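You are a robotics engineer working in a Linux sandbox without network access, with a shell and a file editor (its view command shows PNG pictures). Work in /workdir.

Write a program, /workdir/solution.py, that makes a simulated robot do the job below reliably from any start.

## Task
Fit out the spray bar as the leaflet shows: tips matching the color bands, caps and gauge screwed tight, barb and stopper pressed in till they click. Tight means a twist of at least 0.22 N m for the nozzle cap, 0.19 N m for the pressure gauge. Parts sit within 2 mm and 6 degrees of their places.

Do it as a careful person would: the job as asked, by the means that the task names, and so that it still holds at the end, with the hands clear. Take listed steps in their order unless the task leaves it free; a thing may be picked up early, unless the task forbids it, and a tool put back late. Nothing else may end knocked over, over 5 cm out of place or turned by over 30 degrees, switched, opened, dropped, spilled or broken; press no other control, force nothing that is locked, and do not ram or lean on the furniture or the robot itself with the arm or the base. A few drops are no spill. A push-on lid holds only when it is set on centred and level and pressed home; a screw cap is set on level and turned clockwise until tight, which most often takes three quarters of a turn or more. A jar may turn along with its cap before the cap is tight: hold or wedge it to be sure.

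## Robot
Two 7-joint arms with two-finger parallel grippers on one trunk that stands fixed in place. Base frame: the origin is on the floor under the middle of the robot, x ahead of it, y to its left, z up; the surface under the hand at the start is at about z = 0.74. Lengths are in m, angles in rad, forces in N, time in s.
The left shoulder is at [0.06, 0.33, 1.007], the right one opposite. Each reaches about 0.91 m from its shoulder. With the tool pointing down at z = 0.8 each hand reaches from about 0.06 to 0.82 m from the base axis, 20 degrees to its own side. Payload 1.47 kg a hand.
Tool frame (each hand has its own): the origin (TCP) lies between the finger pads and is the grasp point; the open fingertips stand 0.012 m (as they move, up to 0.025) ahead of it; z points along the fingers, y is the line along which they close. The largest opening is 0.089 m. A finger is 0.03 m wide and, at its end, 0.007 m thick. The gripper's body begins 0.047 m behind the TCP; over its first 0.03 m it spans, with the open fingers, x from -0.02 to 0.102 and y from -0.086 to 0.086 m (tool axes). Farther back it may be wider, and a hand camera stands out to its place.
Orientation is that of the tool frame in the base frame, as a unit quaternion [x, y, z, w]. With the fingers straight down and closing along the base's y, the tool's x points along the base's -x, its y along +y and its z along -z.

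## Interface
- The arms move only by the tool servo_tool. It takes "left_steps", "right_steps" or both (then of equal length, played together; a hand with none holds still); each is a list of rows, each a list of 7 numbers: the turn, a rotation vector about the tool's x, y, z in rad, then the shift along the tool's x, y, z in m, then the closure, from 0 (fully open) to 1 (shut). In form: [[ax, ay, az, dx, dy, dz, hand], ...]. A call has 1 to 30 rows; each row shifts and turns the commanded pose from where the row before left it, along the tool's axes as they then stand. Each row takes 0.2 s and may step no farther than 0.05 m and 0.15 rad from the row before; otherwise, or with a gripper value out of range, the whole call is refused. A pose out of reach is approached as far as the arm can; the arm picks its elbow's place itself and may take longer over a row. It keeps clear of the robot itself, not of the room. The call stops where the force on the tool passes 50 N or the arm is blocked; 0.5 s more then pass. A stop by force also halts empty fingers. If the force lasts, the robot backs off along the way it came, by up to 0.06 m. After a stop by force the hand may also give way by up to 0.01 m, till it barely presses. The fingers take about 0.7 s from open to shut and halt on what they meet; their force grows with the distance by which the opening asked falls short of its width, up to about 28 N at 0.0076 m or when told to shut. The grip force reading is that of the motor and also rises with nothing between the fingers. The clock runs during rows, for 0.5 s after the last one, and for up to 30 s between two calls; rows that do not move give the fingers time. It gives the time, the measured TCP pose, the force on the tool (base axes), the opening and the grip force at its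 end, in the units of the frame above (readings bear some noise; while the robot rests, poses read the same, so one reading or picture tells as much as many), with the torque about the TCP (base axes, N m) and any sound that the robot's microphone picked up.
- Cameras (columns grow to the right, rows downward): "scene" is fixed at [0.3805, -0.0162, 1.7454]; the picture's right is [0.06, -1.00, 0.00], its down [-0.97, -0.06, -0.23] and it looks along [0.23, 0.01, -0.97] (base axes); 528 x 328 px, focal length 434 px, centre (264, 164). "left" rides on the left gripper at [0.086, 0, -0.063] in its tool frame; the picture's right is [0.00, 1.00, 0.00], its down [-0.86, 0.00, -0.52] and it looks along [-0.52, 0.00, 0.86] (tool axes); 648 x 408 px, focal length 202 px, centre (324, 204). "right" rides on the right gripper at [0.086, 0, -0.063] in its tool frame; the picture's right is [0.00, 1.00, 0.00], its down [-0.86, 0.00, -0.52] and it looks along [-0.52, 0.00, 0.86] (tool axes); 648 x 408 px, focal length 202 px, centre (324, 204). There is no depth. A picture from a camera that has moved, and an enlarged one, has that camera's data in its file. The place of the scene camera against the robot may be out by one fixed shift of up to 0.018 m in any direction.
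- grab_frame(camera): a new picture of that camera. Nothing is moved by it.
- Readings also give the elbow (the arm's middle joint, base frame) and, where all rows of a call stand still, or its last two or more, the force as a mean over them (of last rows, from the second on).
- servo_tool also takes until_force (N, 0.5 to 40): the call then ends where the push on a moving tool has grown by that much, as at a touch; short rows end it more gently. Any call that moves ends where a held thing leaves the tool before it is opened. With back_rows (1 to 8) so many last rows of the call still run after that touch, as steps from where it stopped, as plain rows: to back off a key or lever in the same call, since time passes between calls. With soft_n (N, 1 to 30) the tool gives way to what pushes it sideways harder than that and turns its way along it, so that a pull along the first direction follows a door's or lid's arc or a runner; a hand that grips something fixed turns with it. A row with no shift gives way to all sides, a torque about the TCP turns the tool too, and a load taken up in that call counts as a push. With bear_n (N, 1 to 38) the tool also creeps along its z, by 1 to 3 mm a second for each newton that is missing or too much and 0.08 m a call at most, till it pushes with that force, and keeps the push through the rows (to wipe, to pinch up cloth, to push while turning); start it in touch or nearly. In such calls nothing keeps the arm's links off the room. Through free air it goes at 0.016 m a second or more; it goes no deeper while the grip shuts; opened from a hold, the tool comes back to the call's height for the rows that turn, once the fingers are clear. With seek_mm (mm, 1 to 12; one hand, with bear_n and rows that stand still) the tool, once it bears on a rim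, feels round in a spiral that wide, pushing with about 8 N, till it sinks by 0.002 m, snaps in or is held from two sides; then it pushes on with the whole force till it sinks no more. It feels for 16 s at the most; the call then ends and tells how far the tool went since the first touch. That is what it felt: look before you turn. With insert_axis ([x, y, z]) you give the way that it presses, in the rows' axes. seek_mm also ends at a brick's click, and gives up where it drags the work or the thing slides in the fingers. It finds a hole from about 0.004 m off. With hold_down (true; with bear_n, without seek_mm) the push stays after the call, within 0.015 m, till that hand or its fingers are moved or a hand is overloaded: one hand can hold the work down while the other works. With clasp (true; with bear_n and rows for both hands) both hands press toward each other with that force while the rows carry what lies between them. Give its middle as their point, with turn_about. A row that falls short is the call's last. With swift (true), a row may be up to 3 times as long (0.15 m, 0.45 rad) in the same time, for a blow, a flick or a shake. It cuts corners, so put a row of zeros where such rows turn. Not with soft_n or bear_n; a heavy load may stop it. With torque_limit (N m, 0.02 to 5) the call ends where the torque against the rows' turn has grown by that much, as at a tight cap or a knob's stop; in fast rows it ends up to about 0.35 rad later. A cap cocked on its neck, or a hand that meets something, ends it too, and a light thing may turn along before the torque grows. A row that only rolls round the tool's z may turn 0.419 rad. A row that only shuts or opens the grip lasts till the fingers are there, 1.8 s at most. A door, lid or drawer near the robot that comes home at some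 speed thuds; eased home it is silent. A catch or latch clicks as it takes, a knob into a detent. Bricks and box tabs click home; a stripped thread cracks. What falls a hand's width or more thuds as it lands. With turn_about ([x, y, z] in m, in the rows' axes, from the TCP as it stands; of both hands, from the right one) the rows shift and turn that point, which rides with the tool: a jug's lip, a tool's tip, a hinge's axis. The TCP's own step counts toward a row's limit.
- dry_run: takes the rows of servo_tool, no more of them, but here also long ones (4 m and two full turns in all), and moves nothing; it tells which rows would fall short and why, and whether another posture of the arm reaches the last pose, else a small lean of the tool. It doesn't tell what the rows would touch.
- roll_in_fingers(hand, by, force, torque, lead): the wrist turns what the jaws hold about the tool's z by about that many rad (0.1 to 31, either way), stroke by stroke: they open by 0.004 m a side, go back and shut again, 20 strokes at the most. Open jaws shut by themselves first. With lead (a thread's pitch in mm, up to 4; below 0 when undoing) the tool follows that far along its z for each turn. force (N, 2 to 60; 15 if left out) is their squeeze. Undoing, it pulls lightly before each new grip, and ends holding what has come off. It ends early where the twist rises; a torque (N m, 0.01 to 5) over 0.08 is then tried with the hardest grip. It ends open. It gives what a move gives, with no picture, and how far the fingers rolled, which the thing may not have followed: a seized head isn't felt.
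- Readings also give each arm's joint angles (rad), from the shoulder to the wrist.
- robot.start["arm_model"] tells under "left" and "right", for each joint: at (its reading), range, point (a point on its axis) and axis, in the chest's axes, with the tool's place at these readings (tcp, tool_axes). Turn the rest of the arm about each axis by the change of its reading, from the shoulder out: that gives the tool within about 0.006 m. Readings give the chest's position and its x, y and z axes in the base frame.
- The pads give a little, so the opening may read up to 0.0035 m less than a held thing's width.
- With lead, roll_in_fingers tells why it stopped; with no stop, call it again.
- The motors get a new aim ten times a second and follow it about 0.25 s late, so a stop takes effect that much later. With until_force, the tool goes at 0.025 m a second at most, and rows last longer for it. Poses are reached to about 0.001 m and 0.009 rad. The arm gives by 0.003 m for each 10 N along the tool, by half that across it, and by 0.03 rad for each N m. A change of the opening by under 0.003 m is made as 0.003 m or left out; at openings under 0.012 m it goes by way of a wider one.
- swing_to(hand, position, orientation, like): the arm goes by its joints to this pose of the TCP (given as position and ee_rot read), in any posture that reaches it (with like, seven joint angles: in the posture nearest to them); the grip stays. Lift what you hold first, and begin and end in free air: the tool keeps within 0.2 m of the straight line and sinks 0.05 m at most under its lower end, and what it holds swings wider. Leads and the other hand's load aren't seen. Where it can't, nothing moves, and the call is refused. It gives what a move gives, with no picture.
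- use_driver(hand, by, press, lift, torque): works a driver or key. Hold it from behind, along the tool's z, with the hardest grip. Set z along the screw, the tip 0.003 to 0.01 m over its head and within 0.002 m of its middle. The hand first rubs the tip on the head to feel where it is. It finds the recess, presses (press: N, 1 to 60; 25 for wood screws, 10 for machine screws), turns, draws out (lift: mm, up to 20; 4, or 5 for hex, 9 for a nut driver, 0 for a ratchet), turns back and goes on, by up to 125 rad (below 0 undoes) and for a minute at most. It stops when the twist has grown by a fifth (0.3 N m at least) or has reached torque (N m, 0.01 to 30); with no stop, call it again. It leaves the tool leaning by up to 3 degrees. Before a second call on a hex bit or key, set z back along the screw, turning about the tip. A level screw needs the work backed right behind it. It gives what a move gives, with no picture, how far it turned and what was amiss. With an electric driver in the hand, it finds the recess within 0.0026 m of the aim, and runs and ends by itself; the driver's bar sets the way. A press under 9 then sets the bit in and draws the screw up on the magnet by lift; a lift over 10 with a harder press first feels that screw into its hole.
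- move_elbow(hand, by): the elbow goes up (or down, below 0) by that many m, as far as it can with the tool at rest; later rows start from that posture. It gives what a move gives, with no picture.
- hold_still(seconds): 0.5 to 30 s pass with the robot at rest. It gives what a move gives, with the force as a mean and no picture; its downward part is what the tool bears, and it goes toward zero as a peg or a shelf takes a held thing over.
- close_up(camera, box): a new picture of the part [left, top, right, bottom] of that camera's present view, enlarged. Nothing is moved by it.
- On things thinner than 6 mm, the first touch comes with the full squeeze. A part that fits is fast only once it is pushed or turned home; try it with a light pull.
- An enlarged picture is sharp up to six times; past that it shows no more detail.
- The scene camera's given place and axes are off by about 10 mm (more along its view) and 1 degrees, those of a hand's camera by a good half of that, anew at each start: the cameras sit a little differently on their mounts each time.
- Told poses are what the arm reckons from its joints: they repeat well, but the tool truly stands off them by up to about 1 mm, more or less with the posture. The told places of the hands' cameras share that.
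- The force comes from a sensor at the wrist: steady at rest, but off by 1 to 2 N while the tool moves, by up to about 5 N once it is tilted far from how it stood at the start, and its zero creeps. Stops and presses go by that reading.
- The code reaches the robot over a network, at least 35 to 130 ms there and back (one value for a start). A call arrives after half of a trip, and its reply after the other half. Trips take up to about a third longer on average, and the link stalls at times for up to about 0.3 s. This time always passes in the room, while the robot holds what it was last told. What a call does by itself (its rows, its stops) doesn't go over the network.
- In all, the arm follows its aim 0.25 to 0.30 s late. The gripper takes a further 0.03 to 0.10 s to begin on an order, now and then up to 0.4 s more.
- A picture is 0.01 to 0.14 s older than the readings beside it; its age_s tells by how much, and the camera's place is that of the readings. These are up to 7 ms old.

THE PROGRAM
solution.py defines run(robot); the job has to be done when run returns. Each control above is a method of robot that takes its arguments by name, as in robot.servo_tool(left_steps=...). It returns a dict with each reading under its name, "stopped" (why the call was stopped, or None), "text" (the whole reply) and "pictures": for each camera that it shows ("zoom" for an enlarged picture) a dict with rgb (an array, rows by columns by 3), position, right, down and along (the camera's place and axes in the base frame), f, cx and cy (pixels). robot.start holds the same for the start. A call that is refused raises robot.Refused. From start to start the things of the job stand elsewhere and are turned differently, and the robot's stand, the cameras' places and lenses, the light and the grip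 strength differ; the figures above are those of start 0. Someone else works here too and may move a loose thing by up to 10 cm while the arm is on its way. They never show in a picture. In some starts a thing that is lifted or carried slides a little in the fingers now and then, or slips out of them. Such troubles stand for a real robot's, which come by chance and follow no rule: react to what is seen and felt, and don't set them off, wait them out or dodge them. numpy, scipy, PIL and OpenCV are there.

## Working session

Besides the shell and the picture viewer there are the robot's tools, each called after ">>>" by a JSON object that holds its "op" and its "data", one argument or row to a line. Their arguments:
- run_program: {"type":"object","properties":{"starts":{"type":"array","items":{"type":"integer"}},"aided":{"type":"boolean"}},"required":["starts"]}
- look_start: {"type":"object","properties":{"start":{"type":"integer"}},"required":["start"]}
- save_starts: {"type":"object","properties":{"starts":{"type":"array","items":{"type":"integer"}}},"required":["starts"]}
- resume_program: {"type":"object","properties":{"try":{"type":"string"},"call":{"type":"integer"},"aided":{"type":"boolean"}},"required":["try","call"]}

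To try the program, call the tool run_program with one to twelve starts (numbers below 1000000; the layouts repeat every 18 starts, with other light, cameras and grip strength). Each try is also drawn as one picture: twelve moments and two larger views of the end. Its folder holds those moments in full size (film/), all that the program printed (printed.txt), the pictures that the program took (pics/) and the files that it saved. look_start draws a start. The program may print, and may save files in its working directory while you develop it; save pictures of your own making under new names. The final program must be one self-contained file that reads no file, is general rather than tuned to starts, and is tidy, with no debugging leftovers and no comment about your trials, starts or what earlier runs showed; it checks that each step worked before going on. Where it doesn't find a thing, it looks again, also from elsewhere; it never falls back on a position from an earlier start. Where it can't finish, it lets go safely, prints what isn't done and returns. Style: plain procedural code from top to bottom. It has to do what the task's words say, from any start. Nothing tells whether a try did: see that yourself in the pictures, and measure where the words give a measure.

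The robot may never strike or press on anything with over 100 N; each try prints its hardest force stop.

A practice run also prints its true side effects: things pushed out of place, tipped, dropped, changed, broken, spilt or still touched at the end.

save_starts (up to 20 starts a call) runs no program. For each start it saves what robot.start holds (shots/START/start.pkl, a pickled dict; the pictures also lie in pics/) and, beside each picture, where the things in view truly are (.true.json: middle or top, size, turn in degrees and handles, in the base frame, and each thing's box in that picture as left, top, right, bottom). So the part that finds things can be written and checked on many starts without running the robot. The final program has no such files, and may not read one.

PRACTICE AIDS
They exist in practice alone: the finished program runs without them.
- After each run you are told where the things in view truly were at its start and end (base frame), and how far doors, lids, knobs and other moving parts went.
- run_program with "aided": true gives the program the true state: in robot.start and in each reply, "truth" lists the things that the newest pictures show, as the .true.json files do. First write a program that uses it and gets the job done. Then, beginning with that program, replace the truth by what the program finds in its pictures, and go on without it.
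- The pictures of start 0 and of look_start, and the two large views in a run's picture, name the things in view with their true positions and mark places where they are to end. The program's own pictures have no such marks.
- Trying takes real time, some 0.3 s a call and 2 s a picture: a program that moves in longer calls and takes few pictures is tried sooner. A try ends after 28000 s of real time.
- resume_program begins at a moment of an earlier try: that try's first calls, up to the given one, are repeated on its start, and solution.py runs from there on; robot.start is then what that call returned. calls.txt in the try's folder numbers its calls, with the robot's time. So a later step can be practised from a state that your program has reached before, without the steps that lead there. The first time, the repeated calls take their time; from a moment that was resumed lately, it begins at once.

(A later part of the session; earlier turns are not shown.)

>>> {"op": "run_program", "data": {
  "starts": [128,129,130,131,132,133,135,136,137,138,139,140]
}}

```text
start 128: the program ran to its end; ended at 1697 s after 1193 calls; force stops 0; side effects: none; picture: runs/048_start128/film.png
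truly, at the start (base frame, m): tip strainer middle [0.428, -0.003, 0.753], turned -140.0 degrees; tip gasket middle [0.64, 0.22, 0.757], turned -90.0 degrees; green spray tip middle [0.595, -0.093, 0.75], turned 56.0 degrees; tip strainer middle [0.603, 0.133, 0.753], turned -91.0 degrees; tip gasket middle [0.64, 0.17, 0.757], turned -90.0 degrees; yellow spray tip middle [0.609, 0.343, 0.75], turned 11.0 degrees; tip strainer middle [0.498, 0.175, 0.753], turned -131.0 degrees; tip gasket middle [0.64, 0.12, 0.757], turned -90.0 degrees; blue spray tip middle [0.607, -0.015, 0.75], turned -178.0 degrees; tip strainer middle [0.769, 0.184, 0.753], turned 23.0 degrees; tip gasket middle [0.64, 0.07, 0.757], turned -90.0 degrees; red spray tip middle [0.646, -0.075, 0.75], turned 79.0 degrees; nozzle cap middle [0.519, -0.2, 0.749], turned -18.0 degrees; nozzle cap middle [0.689, -0.276, 0.749], turned -79.0 degrees; nozzle cap middle [0.617, -0.227, 0.749], turned -43.0 degrees; nozzle cap middle [0.48, -0.388, 0.749], turned 149.0 degrees
truly, at the end (base frame, m): tip strainer middle [0.75, -0.235, 0.8], turned 106.0 degrees; tip gasket middle [0.75, -0.01, 0.815], turned -110.0 degrees; green spray tip middle [0.75, -0.01, 0.827], turned 52.0 degrees; tip strainer middle [0.75, -0.16, 0.8], turned -110.0 degrees; tip gasket middle [0.75, -0.085, 0.815], turned -102.0 degrees; yellow spray tip middle [0.75, -0.085, 0.827], turned -21.0 degrees; tip strainer middle [0.75, -0.085, 0.8], turned -158.0 degrees; tip gasket middle [0.75, -0.16, 0.815], turned -120.0 degrees; blue spray tip middle [0.75, -0.16, 0.827], turned 158.0 degrees; tip strainer middle [0.75, -0.01, 0.8], turned -46.0 degrees; tip gasket middle [0.751, -0.235, 0.815], turned -104.0 degrees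; red spray tip middle [0.75, -0.235, 0.827], turned 67.0 degrees; nozzle cap middle [0.75, -0.01, 0.816], turned 3.0 degrees; nozzle cap middle [0.75, -0.16, 0.816], turned -68.0 degrees; nozzle cap middle [0.75, -0.085, 0.816], turned -4.0 degrees; nozzle cap middle [0.75, -0.235, 0.816], turned 57.0 degrees
The cap is tight: 0.36 N m after 372 degrees.
The cap is tight: 0.36 N m after 379 degrees.
The cap is tight: 0.30 N m after 365 degrees.
The cap is tight: 0.37 N m after 359 degrees.
The gauge is tight: 0.33 N m after 1083 degrees.
The barb is not fitted yet: the left arm stopped on its way: stopped in row 20 (left hand): the held thing left the tool; the commanded pose is now the measured one.
The barb has clicked home.
The stopper is not fitted yet: the right arm stopped on its way: stopped in row 8 (right hand): the held thing left the tool; the commanded pose is now the measured one.
The stopper has clicked home.
All parts are fitted.

start 129: the program ran to its end; ended at 1481 s after 977 calls; force stops 0; side effects: none; picture: runs/048_start129/film.png
truly, at the start (base frame, m): tip strainer middle [0.44, 0.059, 0.753], turned 179.0 degrees; tip gasket middle [0.59, 0.12, 0.757], turned -90.0 degrees; green spray tip middle [0.635, -0.416, 0.75], turned -43.0 degrees; tip strainer middle [0.58, -0.141, 0.753], turned 83.0 degrees; tip gasket middle [0.595, 0.087, 0.748], turned -89.0 degrees; yellow spray tip middle [0.37, -0.054, 0.75], turned 148.0 degrees; tip strainer middle [0.649, -0.216, 0.753], turned 147.0 degrees; tip gasket middle [0.59, 0.02, 0.757], turned -90.0 degrees; blue spray tip middle [0.662, -0.124, 0.75], turned 64.0 degrees; tip strainer middle [0.437, -0.361, 0.753], turned -60.0 degrees; red spray tip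 middle [0.449, -0.178, 0.75], turned 133.0 degrees; nozzle cap middle [0.732, 0.137, 0.749], turned 24.0 degrees; nozzle cap middle [0.657, -0.363, 0.749], turned -63.0 degrees; nozzle cap middle [0.678, -0.519, 0.749], turned -93.0 degrees; nozzle cap middle [0.519, -0.175, 0.749], turned -166.0 degrees; hose barb middle [0.497, -0.308, 0.752], turned -136.0 degrees
truly, at the end (base frame, m): tip strainer middle [0.7, -0.11, 0.8], turned 93.0 degrees; tip gasket middle [0.701, -0.11, 0.815], turned -111.0 degrees; green spray tip middle [0.7, -0.11, 0.827], turned -16.0 degrees; tip strainer middle [0.7, -0.185, 0.8], turned 81.0 degrees; tip gasket middle [0.7, -0.185, 0.815], turned -174.0 degrees; yellow spray tip middle [0.7, -0.185, 0.827], turned -133.0 degrees; tip strainer middle [0.7, -0.26, 0.8], turned 143.0 degrees; tip gasket middle [0.701, -0.26, 0.815], turned -110.0 degrees; blue spray tip middle [0.7, -0.26, 0.827], turned 62.0 degrees; tip strainer middle [0.7, -0.335, 0.799], turned 172.0 degrees; red spray tip middle [0.7, -0.335, 0.827], turned -141.0 degrees; nozzle cap middle [0.7, -0.11, 0.816], turned 14.0 degrees; nozzle cap middle [0.7, -0.26, 0.816], turned -57.0 degrees; nozzle cap middle [0.7, -0.335, 0.816], turned -76.0 degrees; nozzle cap middle [0.7, -0.185, 0.816], turned -97.0 degrees; hose barb middle [0.7, 0.035, 0.817], turned 135.0 degrees
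The cap is tight: 0.37 N m after 369 degrees.
The cap is tight: 0.43 N m after 364 degrees.
The cap is tight: 0.44 N m after 359 degrees.
The cap is tight: 0.49 N m after 362 degrees.
The gauge is tight: 0.29 N m after 1062 degrees.
The barb has clicked home.
The stopper has clicked home.
All parts are fitted.

start 130: the program ran to its end; ended at 1488 s after 984 calls; force stops 0; side effects: none; picture: runs/048_start130/film.png
truly, at the start (base frame, m): tip strainer middle [0.728, 0.3, 0.753], turned 90.0 degrees; tip gasket middle [0.64, 0.27, 0.757], turned -90.0 degrees; green spray tip middle [0.699, 0.12, 0.75], turned 131.0 degrees; tip strainer middle [0.696, -0.008, 0.753], turned 94.0 degrees; tip gasket middle [0.64, 0.22, 0.757], turned -90.0 degrees; yellow spray tip middle [0.696, 0.226, 0.75], turned -102.0 degrees; tip strainer middle [0.423, 0.302, 0.753], turned 77.0 degrees; tip gasket middle [0.64, 0.17, 0.757], turned -90.0 degrees; blue spray tip middle [0.658, -0.095, 0.75], turned -37.0 degrees; tip strainer middle [0.575, 0.044, 0.753], turned 90.0 degrees; tip gasket middle [0.64, 0.12, 0.757], turned -90.0 degrees; red spray tip middle [0.677, 0.059, 0.75], turned 92.0 degrees; nozzle cap middle [0.429, 0.053, 0.749], turned -101.0 degrees; nozzle cap middle [0.516, 0.005, 0.749], turned 83.0 degrees; nozzle cap middle [0.49, -0.313, 0.749], turned -86.0 degrees; nozzle cap middle [0.605, -0.082, 0.749], turned 45.0 degrees
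truly, at the end (base frame, m): tip strainer middle [0.75, -0.035, 0.8], turned 66.0 degrees; tip gasket middle [0.75, 0.04, 0.815], turned -98.0 degrees; green spray tip middle [0.75, 0.04, 0.827], turned 109.0 degrees; tip gasket middle [0.75, -0.035, 0.815], turned -109.0 degrees; yellow spray tip middle [0.75, -0.035, 0.827], turned -122.0 degrees; tip strainer middle [0.75, 0.04, 0.799], turned 50.0 degrees; tip gasket middle [0.75, -0.11, 0.815], turned -103.0 degrees; blue spray tip middle [0.75, -0.11, 0.827], turned -29.0 degrees; tip strainer middle [0.75, -0.11, 0.799], turned 81.0 degrees; tip gasket middle [0.75, -0.185, 0.815], turned -120.0 degrees; red spray tip middle [0.75, -0.185, 0.827], turned 71.0 degrees; nozzle cap middle [0.75, 0.04, 0.816], turned -65.0 degrees; nozzle cap middle [0.75, -0.035, 0.816], turned 33.0 degrees; nozzle cap middle [0.75, -0.185, 0.816], turned 23.0 degrees; nozzle cap middle [0.75, -0.11, 0.816], turned 42.0 degrees; hose barb middle [0.75, 0.185, 0.817], turned -143.0 degrees
The cap is tight: 0.40 N m after 363 degrees.
The cap is tight: 0.38 N m after 364 degrees.
The cap is tight: 0.41 N m after 358 degrees.
The cap is tight: 0.33 N m after 362 degrees.
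The gauge is tight: 0.26 N m after 1047 degrees.
The barb has clicked home.
The stopper has clicked home.
All parts are fitted.

start 131: the program ran to its end; ended at 1501 s after 1017 calls; force stops 0; side effects: none; picture: runs/048_start131/film.png
truly, at the start (base frame, m): tip strainer middle [0.668, 0.366, 0.753], turned 147.0 degrees; tip gasket middle [0.59, 0.27, 0.757], turned -90.0 degrees; green spray tip middle [0.582, -0.401, 0.75], turned -69.0 degrees; tip strainer middle [0.728, 0.152, 0.753], turned 110.0 degrees; tip gasket middle [0.596, 0.235, 0.748], turned -94.0 degrees; yellow spray tip middle [0.415, 0.085, 0.75], turned 106.0 degrees; tip strainer middle [0.441, 0.013, 0.753], turned -180.0 degrees; tip gasket middle [0.587, 0.153, 0.748], turned -91.0 degrees; blue spray tip middle [0.628, 0.048, 0.75], turned 49.0 degrees; tip strainer middle [0.49, -0.215, 0.753], turned 66.0 degrees; tip gasket middle [0.59, 0.12, 0.757], turned -90.0 degrees; red spray tip middle [0.557, -0.076, 0.75], turned -49.0 degrees; nozzle cap middle [0.574, -0.023, 0.749], turned -113.0 degrees; nozzle cap middle [0.704, -0.312, 0.749], turned -140.0 degrees; nozzle cap middle [0.497, -0.111, 0.749], turned 109.0 degrees; nozzle cap middle [0.502, -0.05, 0.749], turned 109.0 degrees
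truly, at the end (base frame, m): tip strainer middle [0.7, 0.04, 0.8], turned 127.0 degrees; tip gasket middle [0.7, 0.04, 0.815], turned -113.0 degrees; green spray tip middle [0.7, 0.04, 0.827], turned -91.0 degrees; tip gasket middle [0.7, -0.035, 0.815], turned -135.0 degrees; yellow spray tip middle [0.7, -0.035, 0.827], turned 122.0 degrees; tip strainer middle [0.7, -0.035, 0.8], turned 113.0 degrees; tip gasket middle [0.7, -0.185, 0.815], turned -169.0 degrees; blue spray tip middle [0.7, -0.11, 0.827], turned 36.0 degrees; tip strainer middle [0.7, -0.11, 0.8], turned 85.0 degrees; tip gasket middle [0.7, -0.11, 0.815], turned -112.0 degrees; red spray tip middle [0.7, -0.185, 0.827], turned -113.0 degrees; nozzle cap middle [0.7, 0.04, 0.816], turned -113.0 degrees; nozzle cap middle [0.7, -0.185, 0.816], turned -52.0 degrees; nozzle cap middle [0.7, -0.11, 0.816], turned 130.0 degrees; nozzle cap middle [0.7, -0.035, 0.816], turned 117.0 degrees; hose barb middle [0.7, 0.185, 0.817], turned -170.0 degrees
The cap is tight: 0.34 N m after 377 degrees.
The cap is tight: 0.37 N m after 379 degrees.
The cap is tight: 0.35 N m after 367 degrees.
The cap is tight: 0.36 N m after 378 degrees.
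The gauge is tight: 0.30 N m after 1071 degrees.
The barb has clicked home.
The stopper has clicked home.
All parts are fitted.

start 132: the program ran to its end; ended at 1651 s after 1113 calls; force stops 0; side effects: none; picture: runs/048_start132/film.png
truly, at the start (base frame, m): tip strainer middle [0.523, 0.065, 0.753], turned 131.0 degrees; tip gasket middle [0.589, 0.333, 0.753], turned -102.0 degrees; green spray tip middle [0.631, -0.056, 0.75], turned -106.0 degrees; tip strainer middle [0.554, 0.308, 0.753], turned -178.0 degrees; tip gasket middle [0.595, 0.285, 0.748], turned -95.0 degrees; yellow spray tip middle [0.612, -0.127, 0.75], turned 89.0 degrees; tip strainer middle [0.523, 0.112, 0.753], turned 152.0 degrees; tip gasket middle [0.591, 0.237, 0.748], turned -78.0 degrees; blue spray tip middle [0.444, 0.042, 0.75], turned 9.0 degrees; tip strainer middle [0.416, 0.283, 0.753], turned 115.0 degrees; tip gasket middle [0.59, 0.17, 0.757], turned -90.0 degrees; red spray tip middle [0.568, 0.06, 0.75], turned 177.0 degrees; nozzle cap middle [0.75, 0.246, 0.749], turned 131.0 degrees; nozzle cap middle [0.446, 0.204, 0.749], turned -132.0 degrees; nozzle cap middle [0.553, -0.011, 0.749], turned 100.0 degrees; nozzle cap middle [0.456, -0.379, 0.749], turned -47.0 degrees
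truly, at the end (base frame, m): tip strainer middle [0.7, -0.135, 0.8], turned 115.0 degrees; tip gasket middle [0.701, 0.09, 0.815], turned 144.0 degrees; green spray tip middle [0.7, 0.09, 0.827], turned -108.0 degrees; tip strainer middle [0.7, 0.09, 0.8], turned -118.0 degrees; tip gasket middle [0.7, 0.015, 0.815], turned 174.0 degrees; yellow spray tip middle [0.7, 0.015, 0.827], turned 95.0 degrees; tip strainer middle [0.7, -0.06, 0.8], turned 135.0 degrees; tip gasket middle [0.7, -0.06, 0.815], turned 172.0 degrees; blue spray tip middle [0.7, -0.06, 0.827], turned -71.0 degrees; tip strainer middle [0.7, 0.015, 0.8], turned 80.0 degrees; tip gasket middle [0.7, -0.135, 0.815], turned -110.0 degrees; red spray tip middle [0.7, -0.135, 0.827], turned 156.0 degrees; nozzle cap middle [0.7, 0.09, 0.816], turned 116.0 degrees; nozzle cap middle [0.7, 0.015, 0.816], turned -152.0 degrees; nozzle cap middle [0.7, -0.06, 0.816], turned 94.0 degrees; nozzle cap middle [0.7, -0.135, 0.816], turned -28.0 degrees
The cap is tight: 0.36 N m after 361 degrees.
The cap is tight: 0.32 N m after 377 degrees.
The cap is tight: 0.34 N m after 363 degrees.
The cap is tight: 0.34 N m after 374 degrees.
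The gauge is not fitted yet: the fingers met something beside the gauge.
The gauge is tight: 0.55 N m after 1081 degrees.
The barb has clicked home.
The stopper has clicked home.
All parts are fitted.

start 133: the program ran to its end; ended at 1484 s after 1025 calls; force stops 0; side effects: none; picture: runs/048_start133/film.png
truly, at the start (base frame, m): tip strainer middle [0.381, 0.036, 0.753], turned 125.0 degrees; tip gasket middle [0.596, 0.333, 0.753], turned -75.0 degrees; green spray tip middle [0.46, -0.103, 0.75], turned -15.0 degrees; tip strainer middle [0.586, 0.395, 0.753], turned 31.0 degrees; tip gasket middle [0.59, 0.27, 0.757], turned -90.0 degrees; yellow spray tip middle [0.562, 0.107, 0.75], turned 58.0 degrees; tip strainer middle [0.369, -0.012, 0.753], turned -134.0 degrees; tip gasket middle [0.59, 0.22, 0.757], turned -90.0 degrees; blue spray tip middle [0.608, 0.091, 0.75], turned 65.0 degrees; tip strainer middle [0.45, 0.37, 0.753], turned -83.0 degrees; tip gasket middle [0.59, 0.17, 0.757], turned -90.0 degrees; red spray tip middle [0.589, -0.046, 0.75], turned 106.0 degrees; nozzle cap middle [0.666, 0.249, 0.749], turned -136.0 degrees; nozzle cap middle [0.531, -0.004, 0.749], turned -172.0 degrees; nozzle cap middle [0.626, -0.291, 0.749], turned -164.0 degrees; nozzle cap middle [0.648, -0.024, 0.749], turned -46.0 degrees
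truly, at the end (base frame, m): tip strainer middle [0.7, -0.06, 0.8], turned 167.0 degrees; tip gasket middle [0.701, 0.09, 0.815], turned -177.0 degrees; green spray tip middle [0.7, 0.09, 0.827], turned -53.0 degrees; tip strainer middle [0.7, 0.09, 0.8], turned 56.0 degrees; tip gasket middle [0.7, 0.015, 0.815], turned -113.0 degrees; yellow spray tip middle [0.7, 0.015, 0.827], turned 97.0 degrees; tip strainer middle [0.7, -0.135, 0.8], turned -60.0 degrees; tip gasket middle [0.7, -0.06, 0.815], turned -123.0 degrees; blue spray tip middle [0.7, -0.06, 0.827], turned 54.0 degrees; tip strainer middle [0.7, 0.015, 0.8], turned -117.0 degrees; tip gasket middle [0.701, -0.135, 0.815], turned -116.0 degrees; red spray tip middle [0.7, -0.135, 0.827], turned 105.0 degrees; nozzle cap middle [0.7, 0.09, 0.816], turned -153.0 degrees; nozzle cap middle [0.7, 0.015, 0.816], turned -163.0 degrees; nozzle cap middle [0.7, -0.135, 0.816], turned -117.0 degrees; nozzle cap middle [0.7, -0.06, 0.816], turned -78.0 degrees
The green tip is not fitted yet: the green tip is not where it was seen.
The cap is tight: 0.39 N m after 359 degrees.
The cap is tight: 0.34 N m after 361 degrees.
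The cap is tight: 0.35 N m after 364 degrees.
The cap is tight: 0.29 N m after 362 degrees.
The gauge is tight: 0.42 N m after 1080 degrees.
The barb has clicked home.
The stopper has clicked home.
All parts are fitted.

start 135: the program ran to its end; ended at 1440 s after 963 calls; force stops 0; side effects: none; picture: runs/048_start135/film.png
truly, at the start (base frame, m): tip strainer middle [0.546, -0.047, 0.753], turned 143.0 degrees; tip gasket middle [0.59, 0.27, 0.757], turned -90.0 degrees; green spray tip middle [0.619, -0.069, 0.75], turned 53.0 degrees; tip strainer middle [0.48, 0.1, 0.753], turned -104.0 degrees; tip gasket middle [0.59, 0.22, 0.757], turned -90.0 degrees; yellow spray tip middle [0.536, 0.361, 0.75], turned -79.0 degrees; tip strainer middle [0.627, -0.206, 0.753], turned 100.0 degrees; tip gasket middle [0.588, 0.157, 0.753], turned -78.0 degrees; blue spray tip middle [0.4, -0.357, 0.75], turned -108.0 degrees; tip strainer middle [0.624, 0.356, 0.753], turned -111.0 degrees; tip gasket middle [0.59, 0.12, 0.757], turned -90.0 degrees; red spray tip middle [0.431, -0.307, 0.75], turned 128.0 degrees; nozzle cap middle [0.793, 0.169, 0.749], turned -136.0 degrees; nozzle cap middle [0.418, 0.033, 0.749], turned -7.0 degrees; nozzle cap middle [0.754, -0.299, 0.749], turned -146.0 degrees; nozzle cap middle [0.431, -0.044, 0.749], turned 32.0 degrees
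truly, at the end (base frame, m): tip strainer middle [0.7, -0.11, 0.799], turned 128.0 degrees; tip gasket middle [0.701, 0.04, 0.815], turned -114.0 degrees; green spray tip middle [0.7, 0.04, 0.827], turned 52.0 degrees; tip strainer middle [0.7, -0.035, 0.8], turned -140.0 degrees; tip gasket middle [0.7, -0.035, 0.815], turned -163.0 degrees; yellow spray tip middle [0.7, -0.035, 0.827], turned -30.0 degrees; tip strainer middle [0.7, -0.185, 0.799], turned 96.0 degrees; tip gasket middle [0.7, -0.185, 0.815], turned -153.0 degrees; blue spray tip middle [0.7, -0.11, 0.827], turned -80.0 degrees; tip strainer middle [0.7, 0.04, 0.799], turned -151.0 degrees; tip gasket middle [0.7, -0.11, 0.815], turned -132.0 degrees; red spray tip middle [0.7, -0.185, 0.827], turned 146.0 degrees; nozzle cap middle [0.7, 0.04, 0.816], turned -150.0 degrees; nozzle cap middle [0.7, -0.035, 0.816], turned -88.0 degrees; nozzle cap middle [0.7, -0.185, 0.816], turned -120.0 degrees; nozzle cap middle [0.7, -0.11, 0.816], turned 109.0 degrees
The cap is tight: 0.45 N m after 356 degrees.
The cap is tight: 0.37 N m after 372 degrees.
The cap is tight: 0.36 N m after 358 degrees.
The cap is tight: 0.32 N m after 359 degrees.
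The gauge is tight: 0.35 N m after 1080 degrees.
The barb has clicked home.
The stopper has clicked home.
All parts are fitted.

start 136: the program ran to its end; ended at 1682 s after 1159 calls; force stops 0; side effects: none; picture: runs/048_start136/film.png
truly, at the start (base frame, m): tip strainer middle [0.551, 0.333, 0.753], turned 106.0 degrees; tip gasket middle [0.598, 0.255, 0.748], turned -88.0 degrees; green spray tip middle [0.771, -0.232, 0.75], turned -117.0 degrees; tip strainer middle [0.609, 0.003, 0.753], turned 103.0 degrees; tip gasket middle [0.59, 0.22, 0.757], turned -90.0 degrees; yellow spray tip middle [0.454, 0.009, 0.75], turned -177.0 degrees; tip strainer middle [0.654, 0.266, 0.753], turned 97.0 degrees; tip gasket middle [0.59, 0.17, 0.757], turned -90.0 degrees; blue spray tip middle [0.483, 0.05, 0.75], turned -93.0 degrees; tip strainer middle [0.367, 0.176, 0.753], turned -9.0 degrees; tip gasket middle [0.59, 0.12, 0.757], turned -90.0 degrees; red spray tip middle [0.601, -0.345, 0.75], turned 144.0 degrees; nozzle cap middle [0.653, -0.096, 0.749], turned 166.0 degrees; nozzle cap middle [0.429, -0.312, 0.749], turned -1.0 degrees; nozzle cap middle [0.392, -0.215, 0.749], turned -109.0 degrees; nozzle cap middle [0.604, -0.203, 0.749], turned -68.0 degrees
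truly, at the end (base frame, m): tip strainer middle [0.7, 0.04, 0.799], turned 8.0 degrees; tip gasket middle [0.7, 0.041, 0.815], turned -17.0 degrees; green spray tip middle [0.7, 0.04, 0.827], turned -89.0 degrees; tip strainer middle [0.7, -0.11, 0.8], turned 101.0 degrees; tip gasket middle [0.7, -0.035, 0.815], turned -162.0 degrees; yellow spray tip middle [0.7, -0.035, 0.827], turned -137.0 degrees; tip strainer middle [0.7, -0.185, 0.799], turned 79.0 degrees; tip gasket middle [0.7, -0.11, 0.815], turned -111.0 degrees; blue spray tip middle [0.7, -0.11, 0.827], turned -84.0 degrees; tip strainer middle [0.7, -0.035, 0.799], turned -53.0 degrees; tip gasket middle [0.7, -0.185, 0.815], turned -120.0 degrees; red spray tip middle [0.7, -0.185, 0.827], turned 102.0 degrees; nozzle cap middle [0.7, 0.04, 0.816], turned -167.0 degrees; nozzle cap middle [0.7, -0.185, 0.816], turned 145.0 degrees; nozzle cap middle [0.7, -0.11, 0.816], turned -81.0 degrees; nozzle cap middle [0.7, -0.035, 0.816], turned -23.0 degrees
The strainer is not fitted yet: the strainer is not where it was seen.
The cap is tight: 0.32 N m after 363 degrees.
The cap is tight: 0.34 N m after 359 degrees.
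The cap is tight: 0.38 N m after 367 degrees.
The cap is tight: 0.36 N m after 360 degrees.
The gauge is not fitted yet: the gauge sits askew in the fingers.
The gauge is tight: 0.35 N m after 1082 degrees.
The barb has clicked home.
The stopper is not fitted yet: the stopper sits askew in the fingers.
The stopper has clicked home.
All parts are fitted.

start 137: the program ran to its end; ended at 1640 s after 1106 calls; force stops 0; side effects: none; picture: runs/048_start137/film.png
truly, at the start (base frame, m): tip strainer middle [0.795, 0.074, 0.753], turned 107.0 degrees; tip gasket middle [0.59, 0.32, 0.757], turned -90.0 degrees; green spray tip middle [0.64, 0.248, 0.75], turned 41.0 degrees; tip strainer middle [0.367, 0.166, 0.753], turned 13.0 degrees; tip gasket middle [0.586, 0.293, 0.748], turned -82.0 degrees; yellow spray tip middle [0.361, 0.075, 0.75], turned 153.0 degrees; tip strainer middle [0.401, 0.292, 0.753], turned -95.0 degrees; tip gasket middle [0.598, 0.236, 0.748], turned -97.0 degrees; blue spray tip middle [0.495, -0.032, 0.75], turned -100.0 degrees; tip strainer middle [0.646, 0.185, 0.753], turned -36.0 degrees; tip gasket middle [0.59, 0.17, 0.757], turned -90.0 degrees; red spray tip middle [0.621, -0.021, 0.75], turned -172.0 degrees; nozzle cap middle [0.574, -0.115, 0.749], turned 80.0 degrees; nozzle cap middle [0.628, -0.226, 0.749], turned -103.0 degrees; nozzle cap middle [0.616, -0.365, 0.749], turned 129.0 degrees; nozzle cap middle [0.613, -0.285, 0.749], turned -100.0 degrees
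truly, at the end (base frame, m): tip strainer middle [0.7, -0.06, 0.8], turned 100.0 degrees; tip gasket middle [0.7, 0.09, 0.815], turned -56.0 degrees; green spray tip middle [0.7, 0.09, 0.827], turned 27.0 degrees; tip strainer middle [0.7, 0.015, 0.8], turned -18.0 degrees; tip gasket middle [0.7, 0.015, 0.815], turned -31.0 degrees; yellow spray tip middle [0.7, 0.015, 0.827], turned 45.0 degrees; tip strainer middle [0.7, -0.135, 0.8], turned 72.0 degrees; tip gasket middle [0.7, -0.06, 0.815], turned -127.0 degrees; blue spray tip middle [0.7, -0.06, 0.827], turned -63.0 degrees; tip strainer middle [0.7, 0.09, 0.8], turned -51.0 degrees; tip gasket middle [0.7, -0.135, 0.815], turned -111.0 degrees; red spray tip middle [0.7, -0.135, 0.827], turned 174.0 degrees; nozzle cap middle [0.7, 0.09, 0.816], turned 99.0 degrees; nozzle cap middle [0.7, 0.015, 0.816], turned -84.0 degrees; nozzle cap middle [0.7, -0.135, 0.816], turned 108.0 degrees; nozzle cap middle [0.7, -0.06, 0.816], turned -41.0 degrees
The strainer is not fitted yet: the right arm stopped on its way: stopped in row 10 (right hand): the held thing left the tool; the commanded pose is now the measured one.
The cap is tight: 0.39 N m after 377 degrees.
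The cap is tight: 0.36 N m after 370 degrees.
The cap is tight: 0.30 N m after 375 degrees.
The cap is tight: 0.36 N m after 383 degrees.
The gauge is tight: 0.35 N m after 1070 degrees.
The barb has clicked home.
The stopper has clicked home.
All parts are fitted.

start 138: the program ran to its end; ended at 1697 s after 1141 calls; force stops 0; side effects: none; picture: runs/048_start138/film.png
truly, at the start (base frame, m): tip strainer middle [0.768, 0.416, 0.753], turned -150.0 degrees; tip gasket middle [0.69, 0.32, 0.757], turned -89.0 degrees; green spray tip middle [0.606, 0.069, 0.75], turned -104.0 degrees; tip strainer middle [0.763, 0.288, 0.753], turned -106.0 degrees; tip gasket middle [0.69, 0.27, 0.757], turned -90.0 degrees; yellow spray tip middle [0.779, 0.062, 0.75], turned 36.0 degrees; tip strainer middle [0.672, 0.06, 0.753], turned -120.0 degrees; tip gasket middle [0.69, 0.22, 0.757], turned -90.0 degrees; blue spray tip middle [0.445, -0.189, 0.75], turned 155.0 degrees; tip strainer middle [0.737, 0.369, 0.753], turned -34.0 degrees; tip gasket middle [0.69, 0.17, 0.757], turned -90.0 degrees; red spray tip middle [0.618, -0.067, 0.75], turned 141.0 degrees; nozzle cap middle [0.713, -0.219, 0.749], turned -31.0 degrees; nozzle cap middle [0.446, 0.164, 0.749], turned 85.0 degrees; nozzle cap middle [0.49, -0.069, 0.749], turned -76.0 degrees; nozzle cap middle [0.702, -0.049, 0.749], turned 153.0 degrees
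truly, at the end (base frame, m): tip strainer middle [0.8, 0.09, 0.8], turned -180.0 degrees; green spray tip middle [0.8, 0.09, 0.827], turned -95.0 degrees; yellow spray tip middle [0.8, 0.015, 0.827], turned 5.0 degrees; tip strainer middle [0.8, -0.135, 0.8], turned -110.0 degrees; tip strainer middle [0.8, 0.015, 0.799], turned -47.0 degrees; red spray tip middle [0.8, -0.135, 0.827], turned 110.0 degrees; nozzle cap middle [0.8, -0.135, 0.816], turned -52.0 degrees; nozzle cap middle [0.8, 0.09, 0.816], turned -166.0 degrees; nozzle cap middle [0.8, -0.06, 0.816], turned -16.0 degrees; nozzle cap middle [0.8, 0.015, 0.816], turned 159.0 degrees; hose barb middle [0.8, 0.235, 0.817], turned -157.0 degrees; flush stopper middle [0.8, -0.2, 0.804], turned 175.0 degrees; pressure gauge middle [0.8, 0.165, 0.812], turned -153.0 degrees
The strainer is not fitted yet: the strainer is not where it was seen.
The red tip is not fitted yet: the red tip sits askew in the fingers.
The cap is tight: 0.31 N m after 367 degrees.
The cap is tight: 0.37 N m after 377 degrees.
The cap is tight: 0.32 N m after 361 degrees.
The cap is tight: 0.38 N m after 390 degrees.
The gauge is tight: 0.80 N m after 1081 degrees.
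The barb has clicked home.
The stopper has clicked home.
All parts are fitted.

start 139: the program ran to its end; ended at 1549 s after 1054 calls; force stops 0; side effects: none; picture: runs/048_start139/film.png
truly, at the start (base frame, m): tip strainer middle [0.51, 0.1, 0.753], turned 54.0 degrees; tip gasket middle [0.689, 0.207, 0.753], turned -86.0 degrees; green spray tip middle [0.524, -0.115, 0.75], turned -122.0 degrees; tip strainer middle [0.63, 0.02, 0.753], turned -141.0 degrees; tip gasket middle [0.69, 0.17, 0.757], turned -90.0 degrees; yellow spray tip middle [0.74, 0.128, 0.75], turned 48.0 degrees; tip strainer middle [0.729, -0.075, 0.753], turned 151.0 degrees; tip gasket middle [0.69, 0.12, 0.757], turned -90.0 degrees; blue spray tip middle [0.562, 0.016, 0.75], turned 85.0 degrees; tip strainer middle [0.556, 0.096, 0.753], turned 13.0 degrees; tip gasket middle [0.69, 0.07, 0.757], turned -90.0 degrees; red spray tip middle [0.419, 0.165, 0.75], turned -114.0 degrees; nozzle cap middle [0.698, -0.012, 0.749], turned -77.0 degrees; nozzle cap middle [0.549, -0.317, 0.749], turned 45.0 degrees; nozzle cap middle [0.639, -0.194, 0.749], turned 168.0 degrees; nozzle cap middle [0.505, -0.199, 0.749], turned 149.0 degrees
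truly, at the end (base frame, m): tip strainer middle [0.8, -0.01, 0.799], turned 33.0 degrees; tip gasket middle [0.8, -0.235, 0.815], turned -160.0 degrees; green spray tip middle [0.8, -0.01, 0.827], turned -102.0 degrees; tip strainer middle [0.8, -0.16, 0.8], turned -155.0 degrees; tip gasket middle [0.8, -0.01, 0.815], turned -112.0 degrees; yellow spray tip middle [0.8, -0.085, 0.827], turned 35.0 degrees; tip gasket middle [0.8, -0.085, 0.815], turned -110.0 degrees; blue spray tip middle [0.8, -0.16, 0.827], turned 67.0 degrees; tip strainer middle [0.8, -0.085, 0.8], turned -9.0 degrees; tip gasket middle [0.8, -0.16, 0.815], turned -113.0 degrees; red spray tip middle [0.8, -0.235, 0.827], turned -156.0 degrees; nozzle cap middle [0.8, -0.01, 0.816], turned -89.0 degrees; nozzle cap middle [0.8, -0.235, 0.816], turned -34.0 degrees; nozzle cap middle [0.8, -0.085, 0.816], turned 178.0 degrees; nozzle cap middle [0.8, -0.16, 0.816], turned -128.0 degrees; hose barb middle [0.8, 0.135, 0.817], turned -74.0 degrees
The cap is tight: 0.38 N m after 365 degrees.
The cap is tight: 0.29 N m after 378 degrees.
The cap is tight: 0.31 N m after 364 degrees.
The cap is tight: 0.41 N m after 360 degrees.
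The gauge is tight: 0.32 N m after 1073 degrees.
The barb has clicked home.
The stopper has clicked home.
All parts are fitted.

start 140: the program ran to its end; ended at 1654 s after 1122 calls; force stops 0; side effects: none; picture: runs/048_start140/film.png
truly, at the start (base frame, m): tip strainer middle [0.636, 0.093, 0.753], turned -50.0 degrees; tip gasket middle [0.632, 0.337, 0.748], turned -85.0 degrees; green spray tip middle [0.632, -0.152, 0.75], turned 104.0 degrees; tip strainer middle [0.6, 0.037, 0.753], turned 7.0 degrees; tip gasket middle [0.64, 0.27, 0.757], turned -90.0 degrees; yellow spray tip middle [0.476, -0.002, 0.75], turned -14.0 degrees; tip strainer middle [0.711, 0.227, 0.753], turned -160.0 degrees; tip gasket middle [0.64, 0.22, 0.757], turned -90.0 degrees; blue spray tip middle [0.555, -0.355, 0.75], turned -87.0 degrees; tip strainer middle [0.487, 0.143, 0.753], turned -19.0 degrees; tip gasket middle [0.64, 0.17, 0.757], turned -90.0 degrees; red spray tip middle [0.417, -0.118, 0.75], turned -36.0 degrees; nozzle cap middle [0.579, 0.091, 0.749], turned 51.0 degrees; nozzle cap middle [0.716, -0.214, 0.749], turned -31.0 degrees; nozzle cap middle [0.649, -0.298, 0.749], turned -118.0 degrees; nozzle cap middle [0.71, 0.005, 0.749], turned -140.0 degrees
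truly, at the end (base frame, m): tip strainer middle [0.75, -0.06, 0.8], turned -64.0 degrees; tip gasket middle [0.75, 0.015, 0.815], turned 145.0 degrees; green spray tip middle [0.75, 0.09, 0.827], turned 113.0 degrees; tip strainer middle [0.75, -0.135, 0.8], turned 5.0 degrees; tip gasket middle [0.75, 0.09, 0.815], turned -98.0 degrees; yellow spray tip middle [0.75, 0.015, 0.827], turned 35.0 degrees; tip strainer middle [0.75, 0.09, 0.8], turned -179.0 degrees; tip gasket middle [0.75, -0.06, 0.815], turned -107.0 degrees; blue spray tip middle [0.75, -0.06, 0.827], turned -134.0 degrees; tip strainer middle [0.75, 0.015, 0.8], turned -36.0 degrees; tip gasket middle [0.749, -0.135, 0.815], turned -105.0 degrees; red spray tip middle [0.75, -0.135, 0.827], turned 64.0 degrees; nozzle cap middle [0.75, -0.135, 0.816], turned -1.0 degrees; nozzle cap middle [0.75, 0.015, 0.816], turned -13.0 degrees; nozzle cap middle [0.75, -0.06, 0.816], turned -100.0 degrees; nozzle cap middle [0.75, 0.09, 0.816], turned -159.0 degrees
The cap is not fitted yet: the left arm stopped on its way: stopped in row 13 (left hand): the held thing left the tool; the commanded pose is now the measured one.
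The cap is tight: 0.31 N m after 366 degrees.
The cap is tight: 0.30 N m after 362 degrees.
The cap is tight: 0.34 N m after 375 degrees.
The cap is tight: 0.32 N m after 366 degrees.
The gauge is tight: 0.33 N m after 1070 degrees.
The barb has clicked home.
The stopper has clicked home.
All parts are fitted.
```

```bash
cd /workdir && cat dev/endpics.py && python3 dev/endpics.py 048 && ls runs/048_start138 runs/048_start138/film && grep -h " turn " runs/04[4-7]*/notes.txt runs/03[6-9]*/notes.txt | awk '{print $7}' | sort -g | tail -8; grep -l crack runs/*/notes.txt
```

```text
import cv2,glob,json,numpy as np,os,sys
ims=[]
for d in sorted(glob.glob('/workdir/runs/%s_*'%sys.argv[1])):
    fs=sorted(glob.glob(d+'/pics/*zoom.png'),key=lambda f:int(os.path.basename(f).split('_')[0]))
    def ground(f,z=0.81):
        j=json.load(open(f[:-3]+'json')); im=cv2.imread(f); h,w=im.shape[:2]
        r=np.array(j['along'])+np.array(j['right'])*(w/2-j['cx'])/j['f']+np.array(j['down'])*(h/2-j['cy'])/j['f']; p=np.array(j['position'])
        return p+r*(z-p[2])/r[2],j['f']
    last,_=ground(fs[-1]); pick=None
    for f in fs[::-1]:
        g,foc=ground(f)
        if foc>1000 and abs(g[0]-last[0])<0.03 and abs(g[1]-last[1]-0.435)<0.03: pick=f; break
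    for f in (pick,fs[-1]):
        im=cv2.resize(cv2.imread(f),(324,204),interpolation=cv2.INTER_AREA) if f else np.zeros((204,324,3),np.uint8)
        cv2.putText(im,d.split('start')[-1],(4,18),0,0.6,(0,255,255),2); ims.append(im)
ims+=[ims[0]*0]*(-len(ims)%4)
cv2.imwrite('/workdir/v/a.png',np.vstack([np.hstack(ims[i:i+4]) for i in range(0,len(ims),4)]))
runs/048_start138:
calls.txt
film
film.png
pics
printed.txt
solution.py

runs/048_start138/film:
00_0s.png
01_50s.png
02_105s.png
03_171s.png
04_264s.png
05_412s.png
06_571s.png
07_748s.png
08_925s.png
09_1141s.png
10_1404s.png
11_1697s.png
0.32
0.32
0.36
0.38
0.38
0.38
0.41
0.41
```

View /workdir/v/a.png

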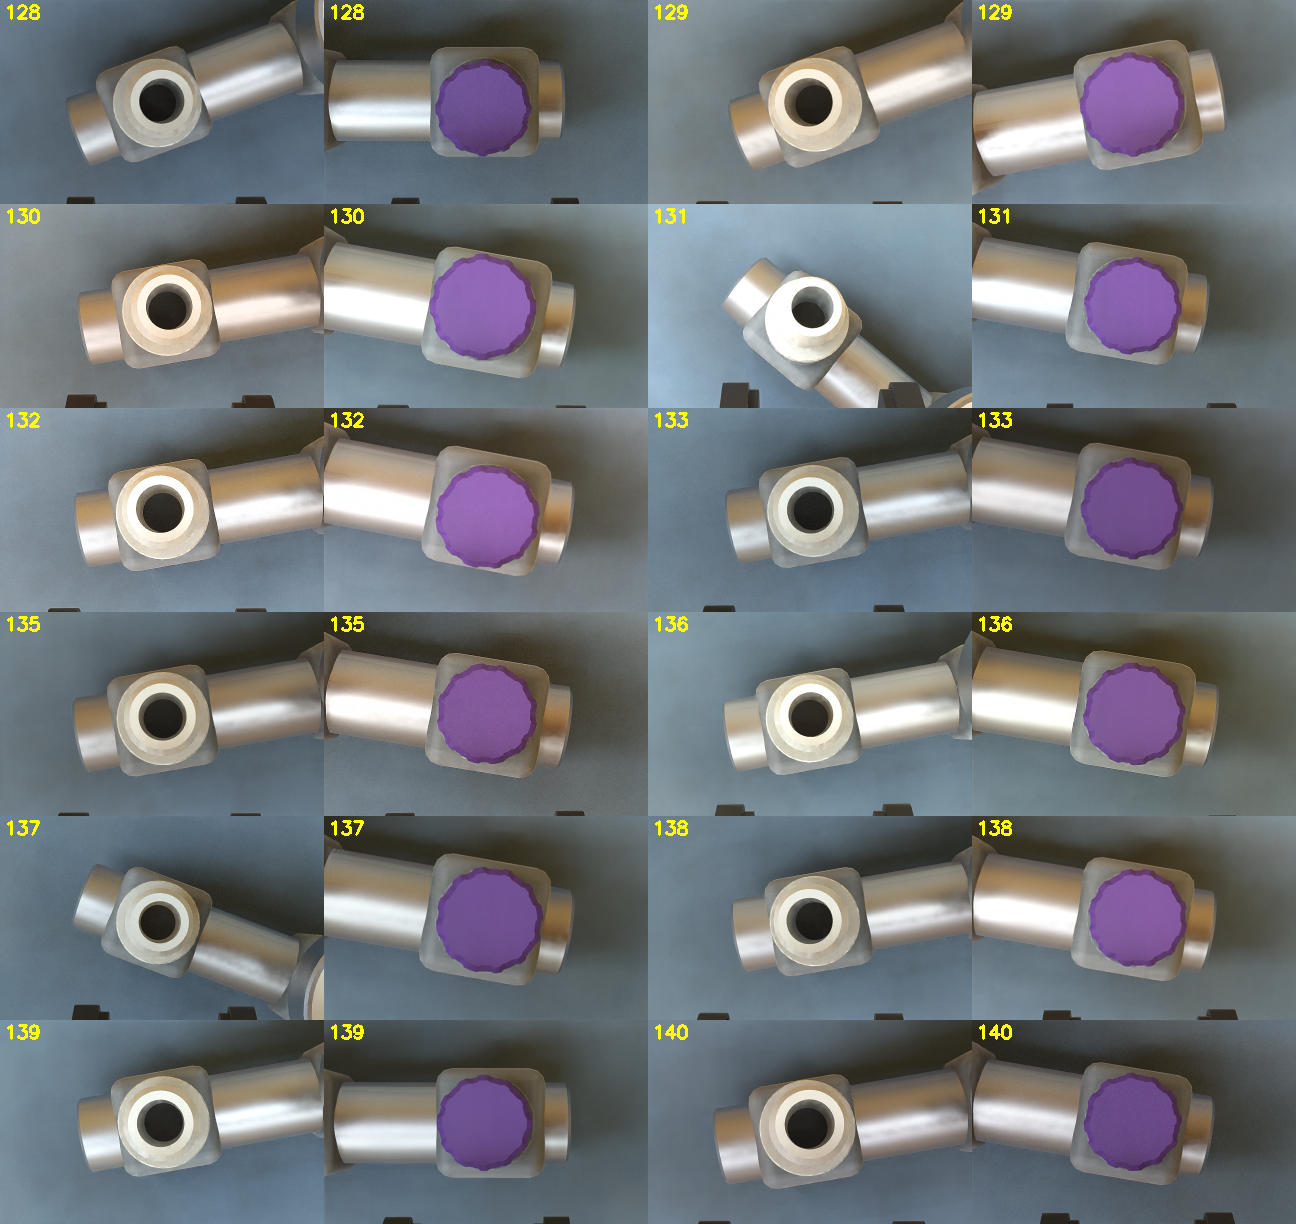

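View /workdir/runs/048_start138/film.png

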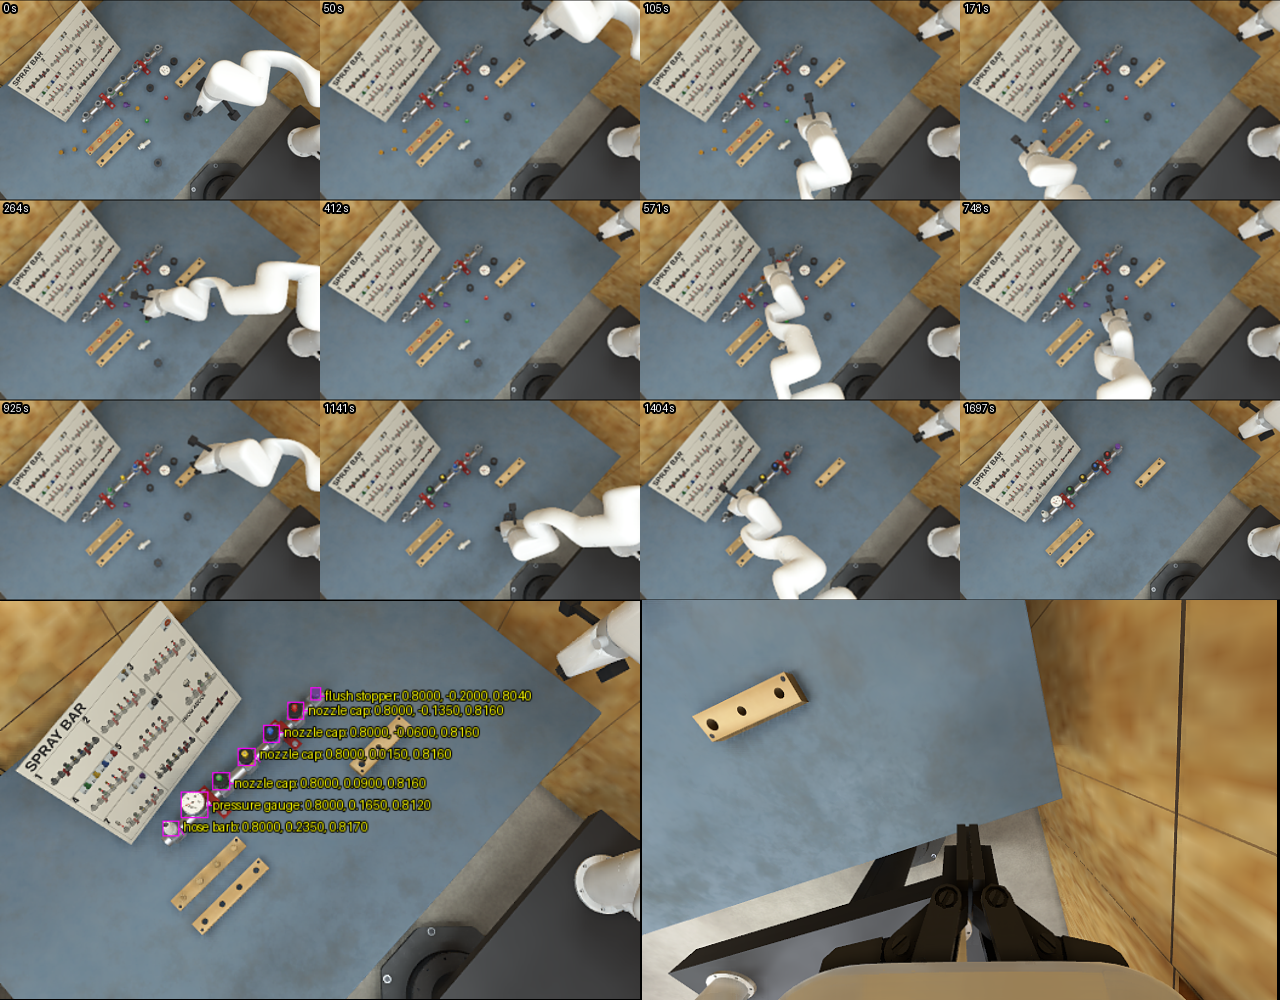

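```bash
cd /workdir && python3 - <<'EOF'
import cv2,glob,numpy as np
ims=[]
for d in sorted(glob.glob('runs/048_*')):
    f=sorted(glob.glob(d+'/film/11_*'))[0]; im=cv2.imread(f); print(im.shape,end=' ')
    im=cv2.resize(im,(432,270),interpolation=cv2.INTER_AREA); cv2.putText(im,d[-3:],(4,20),0,0.7,(0,255,255),2); ims.append(im)
cv2.imwrite('v/a.png',np.vstack([np.hstack(ims[i:i+3]) for i in range(0,12,3)]))
EOF
echo; grep -h " turn " runs/04[4-7]*/notes.txt runs/03[6-9]*/notes.txt | grep True | head -3;  grep -h " turn " runs/04[4-7]*/notes.txt runs/03[6-9]*/notes.txt | grep True | awk '{k=($4>700)?"gauge":"cap"; n[k]++; if($7>m[k])m[k]=$7; if($7>0.5)h[k]++} END{for(k in n)print k,n[k],m[k],h[k]}'
```

```text
(400, 640, 3) (400, 640, 3) (400, 640, 3) (400, 640, 3) (400, 640, 3) (400, 640, 3) (400, 640, 3) (400, 640, 3) (400, 640, 3) (400, 640, 3) (400, 640, 3) (400, 640, 3) 
 836 635 turn 362.12 -0.9 8.8 [-0.5, -0.7, -1.6] 0.3 True 
 925 692 turn 374.34 -2.9 10.9 [0.5, 0.1, -1.4] 0.33 True 
1021 753 turn 363.1 -3.0 11.56 [-2.6, -0.3, 0.2] 0.41 True 
gauge 45 [2.9, 43
cap 236 [5.0, 226
```

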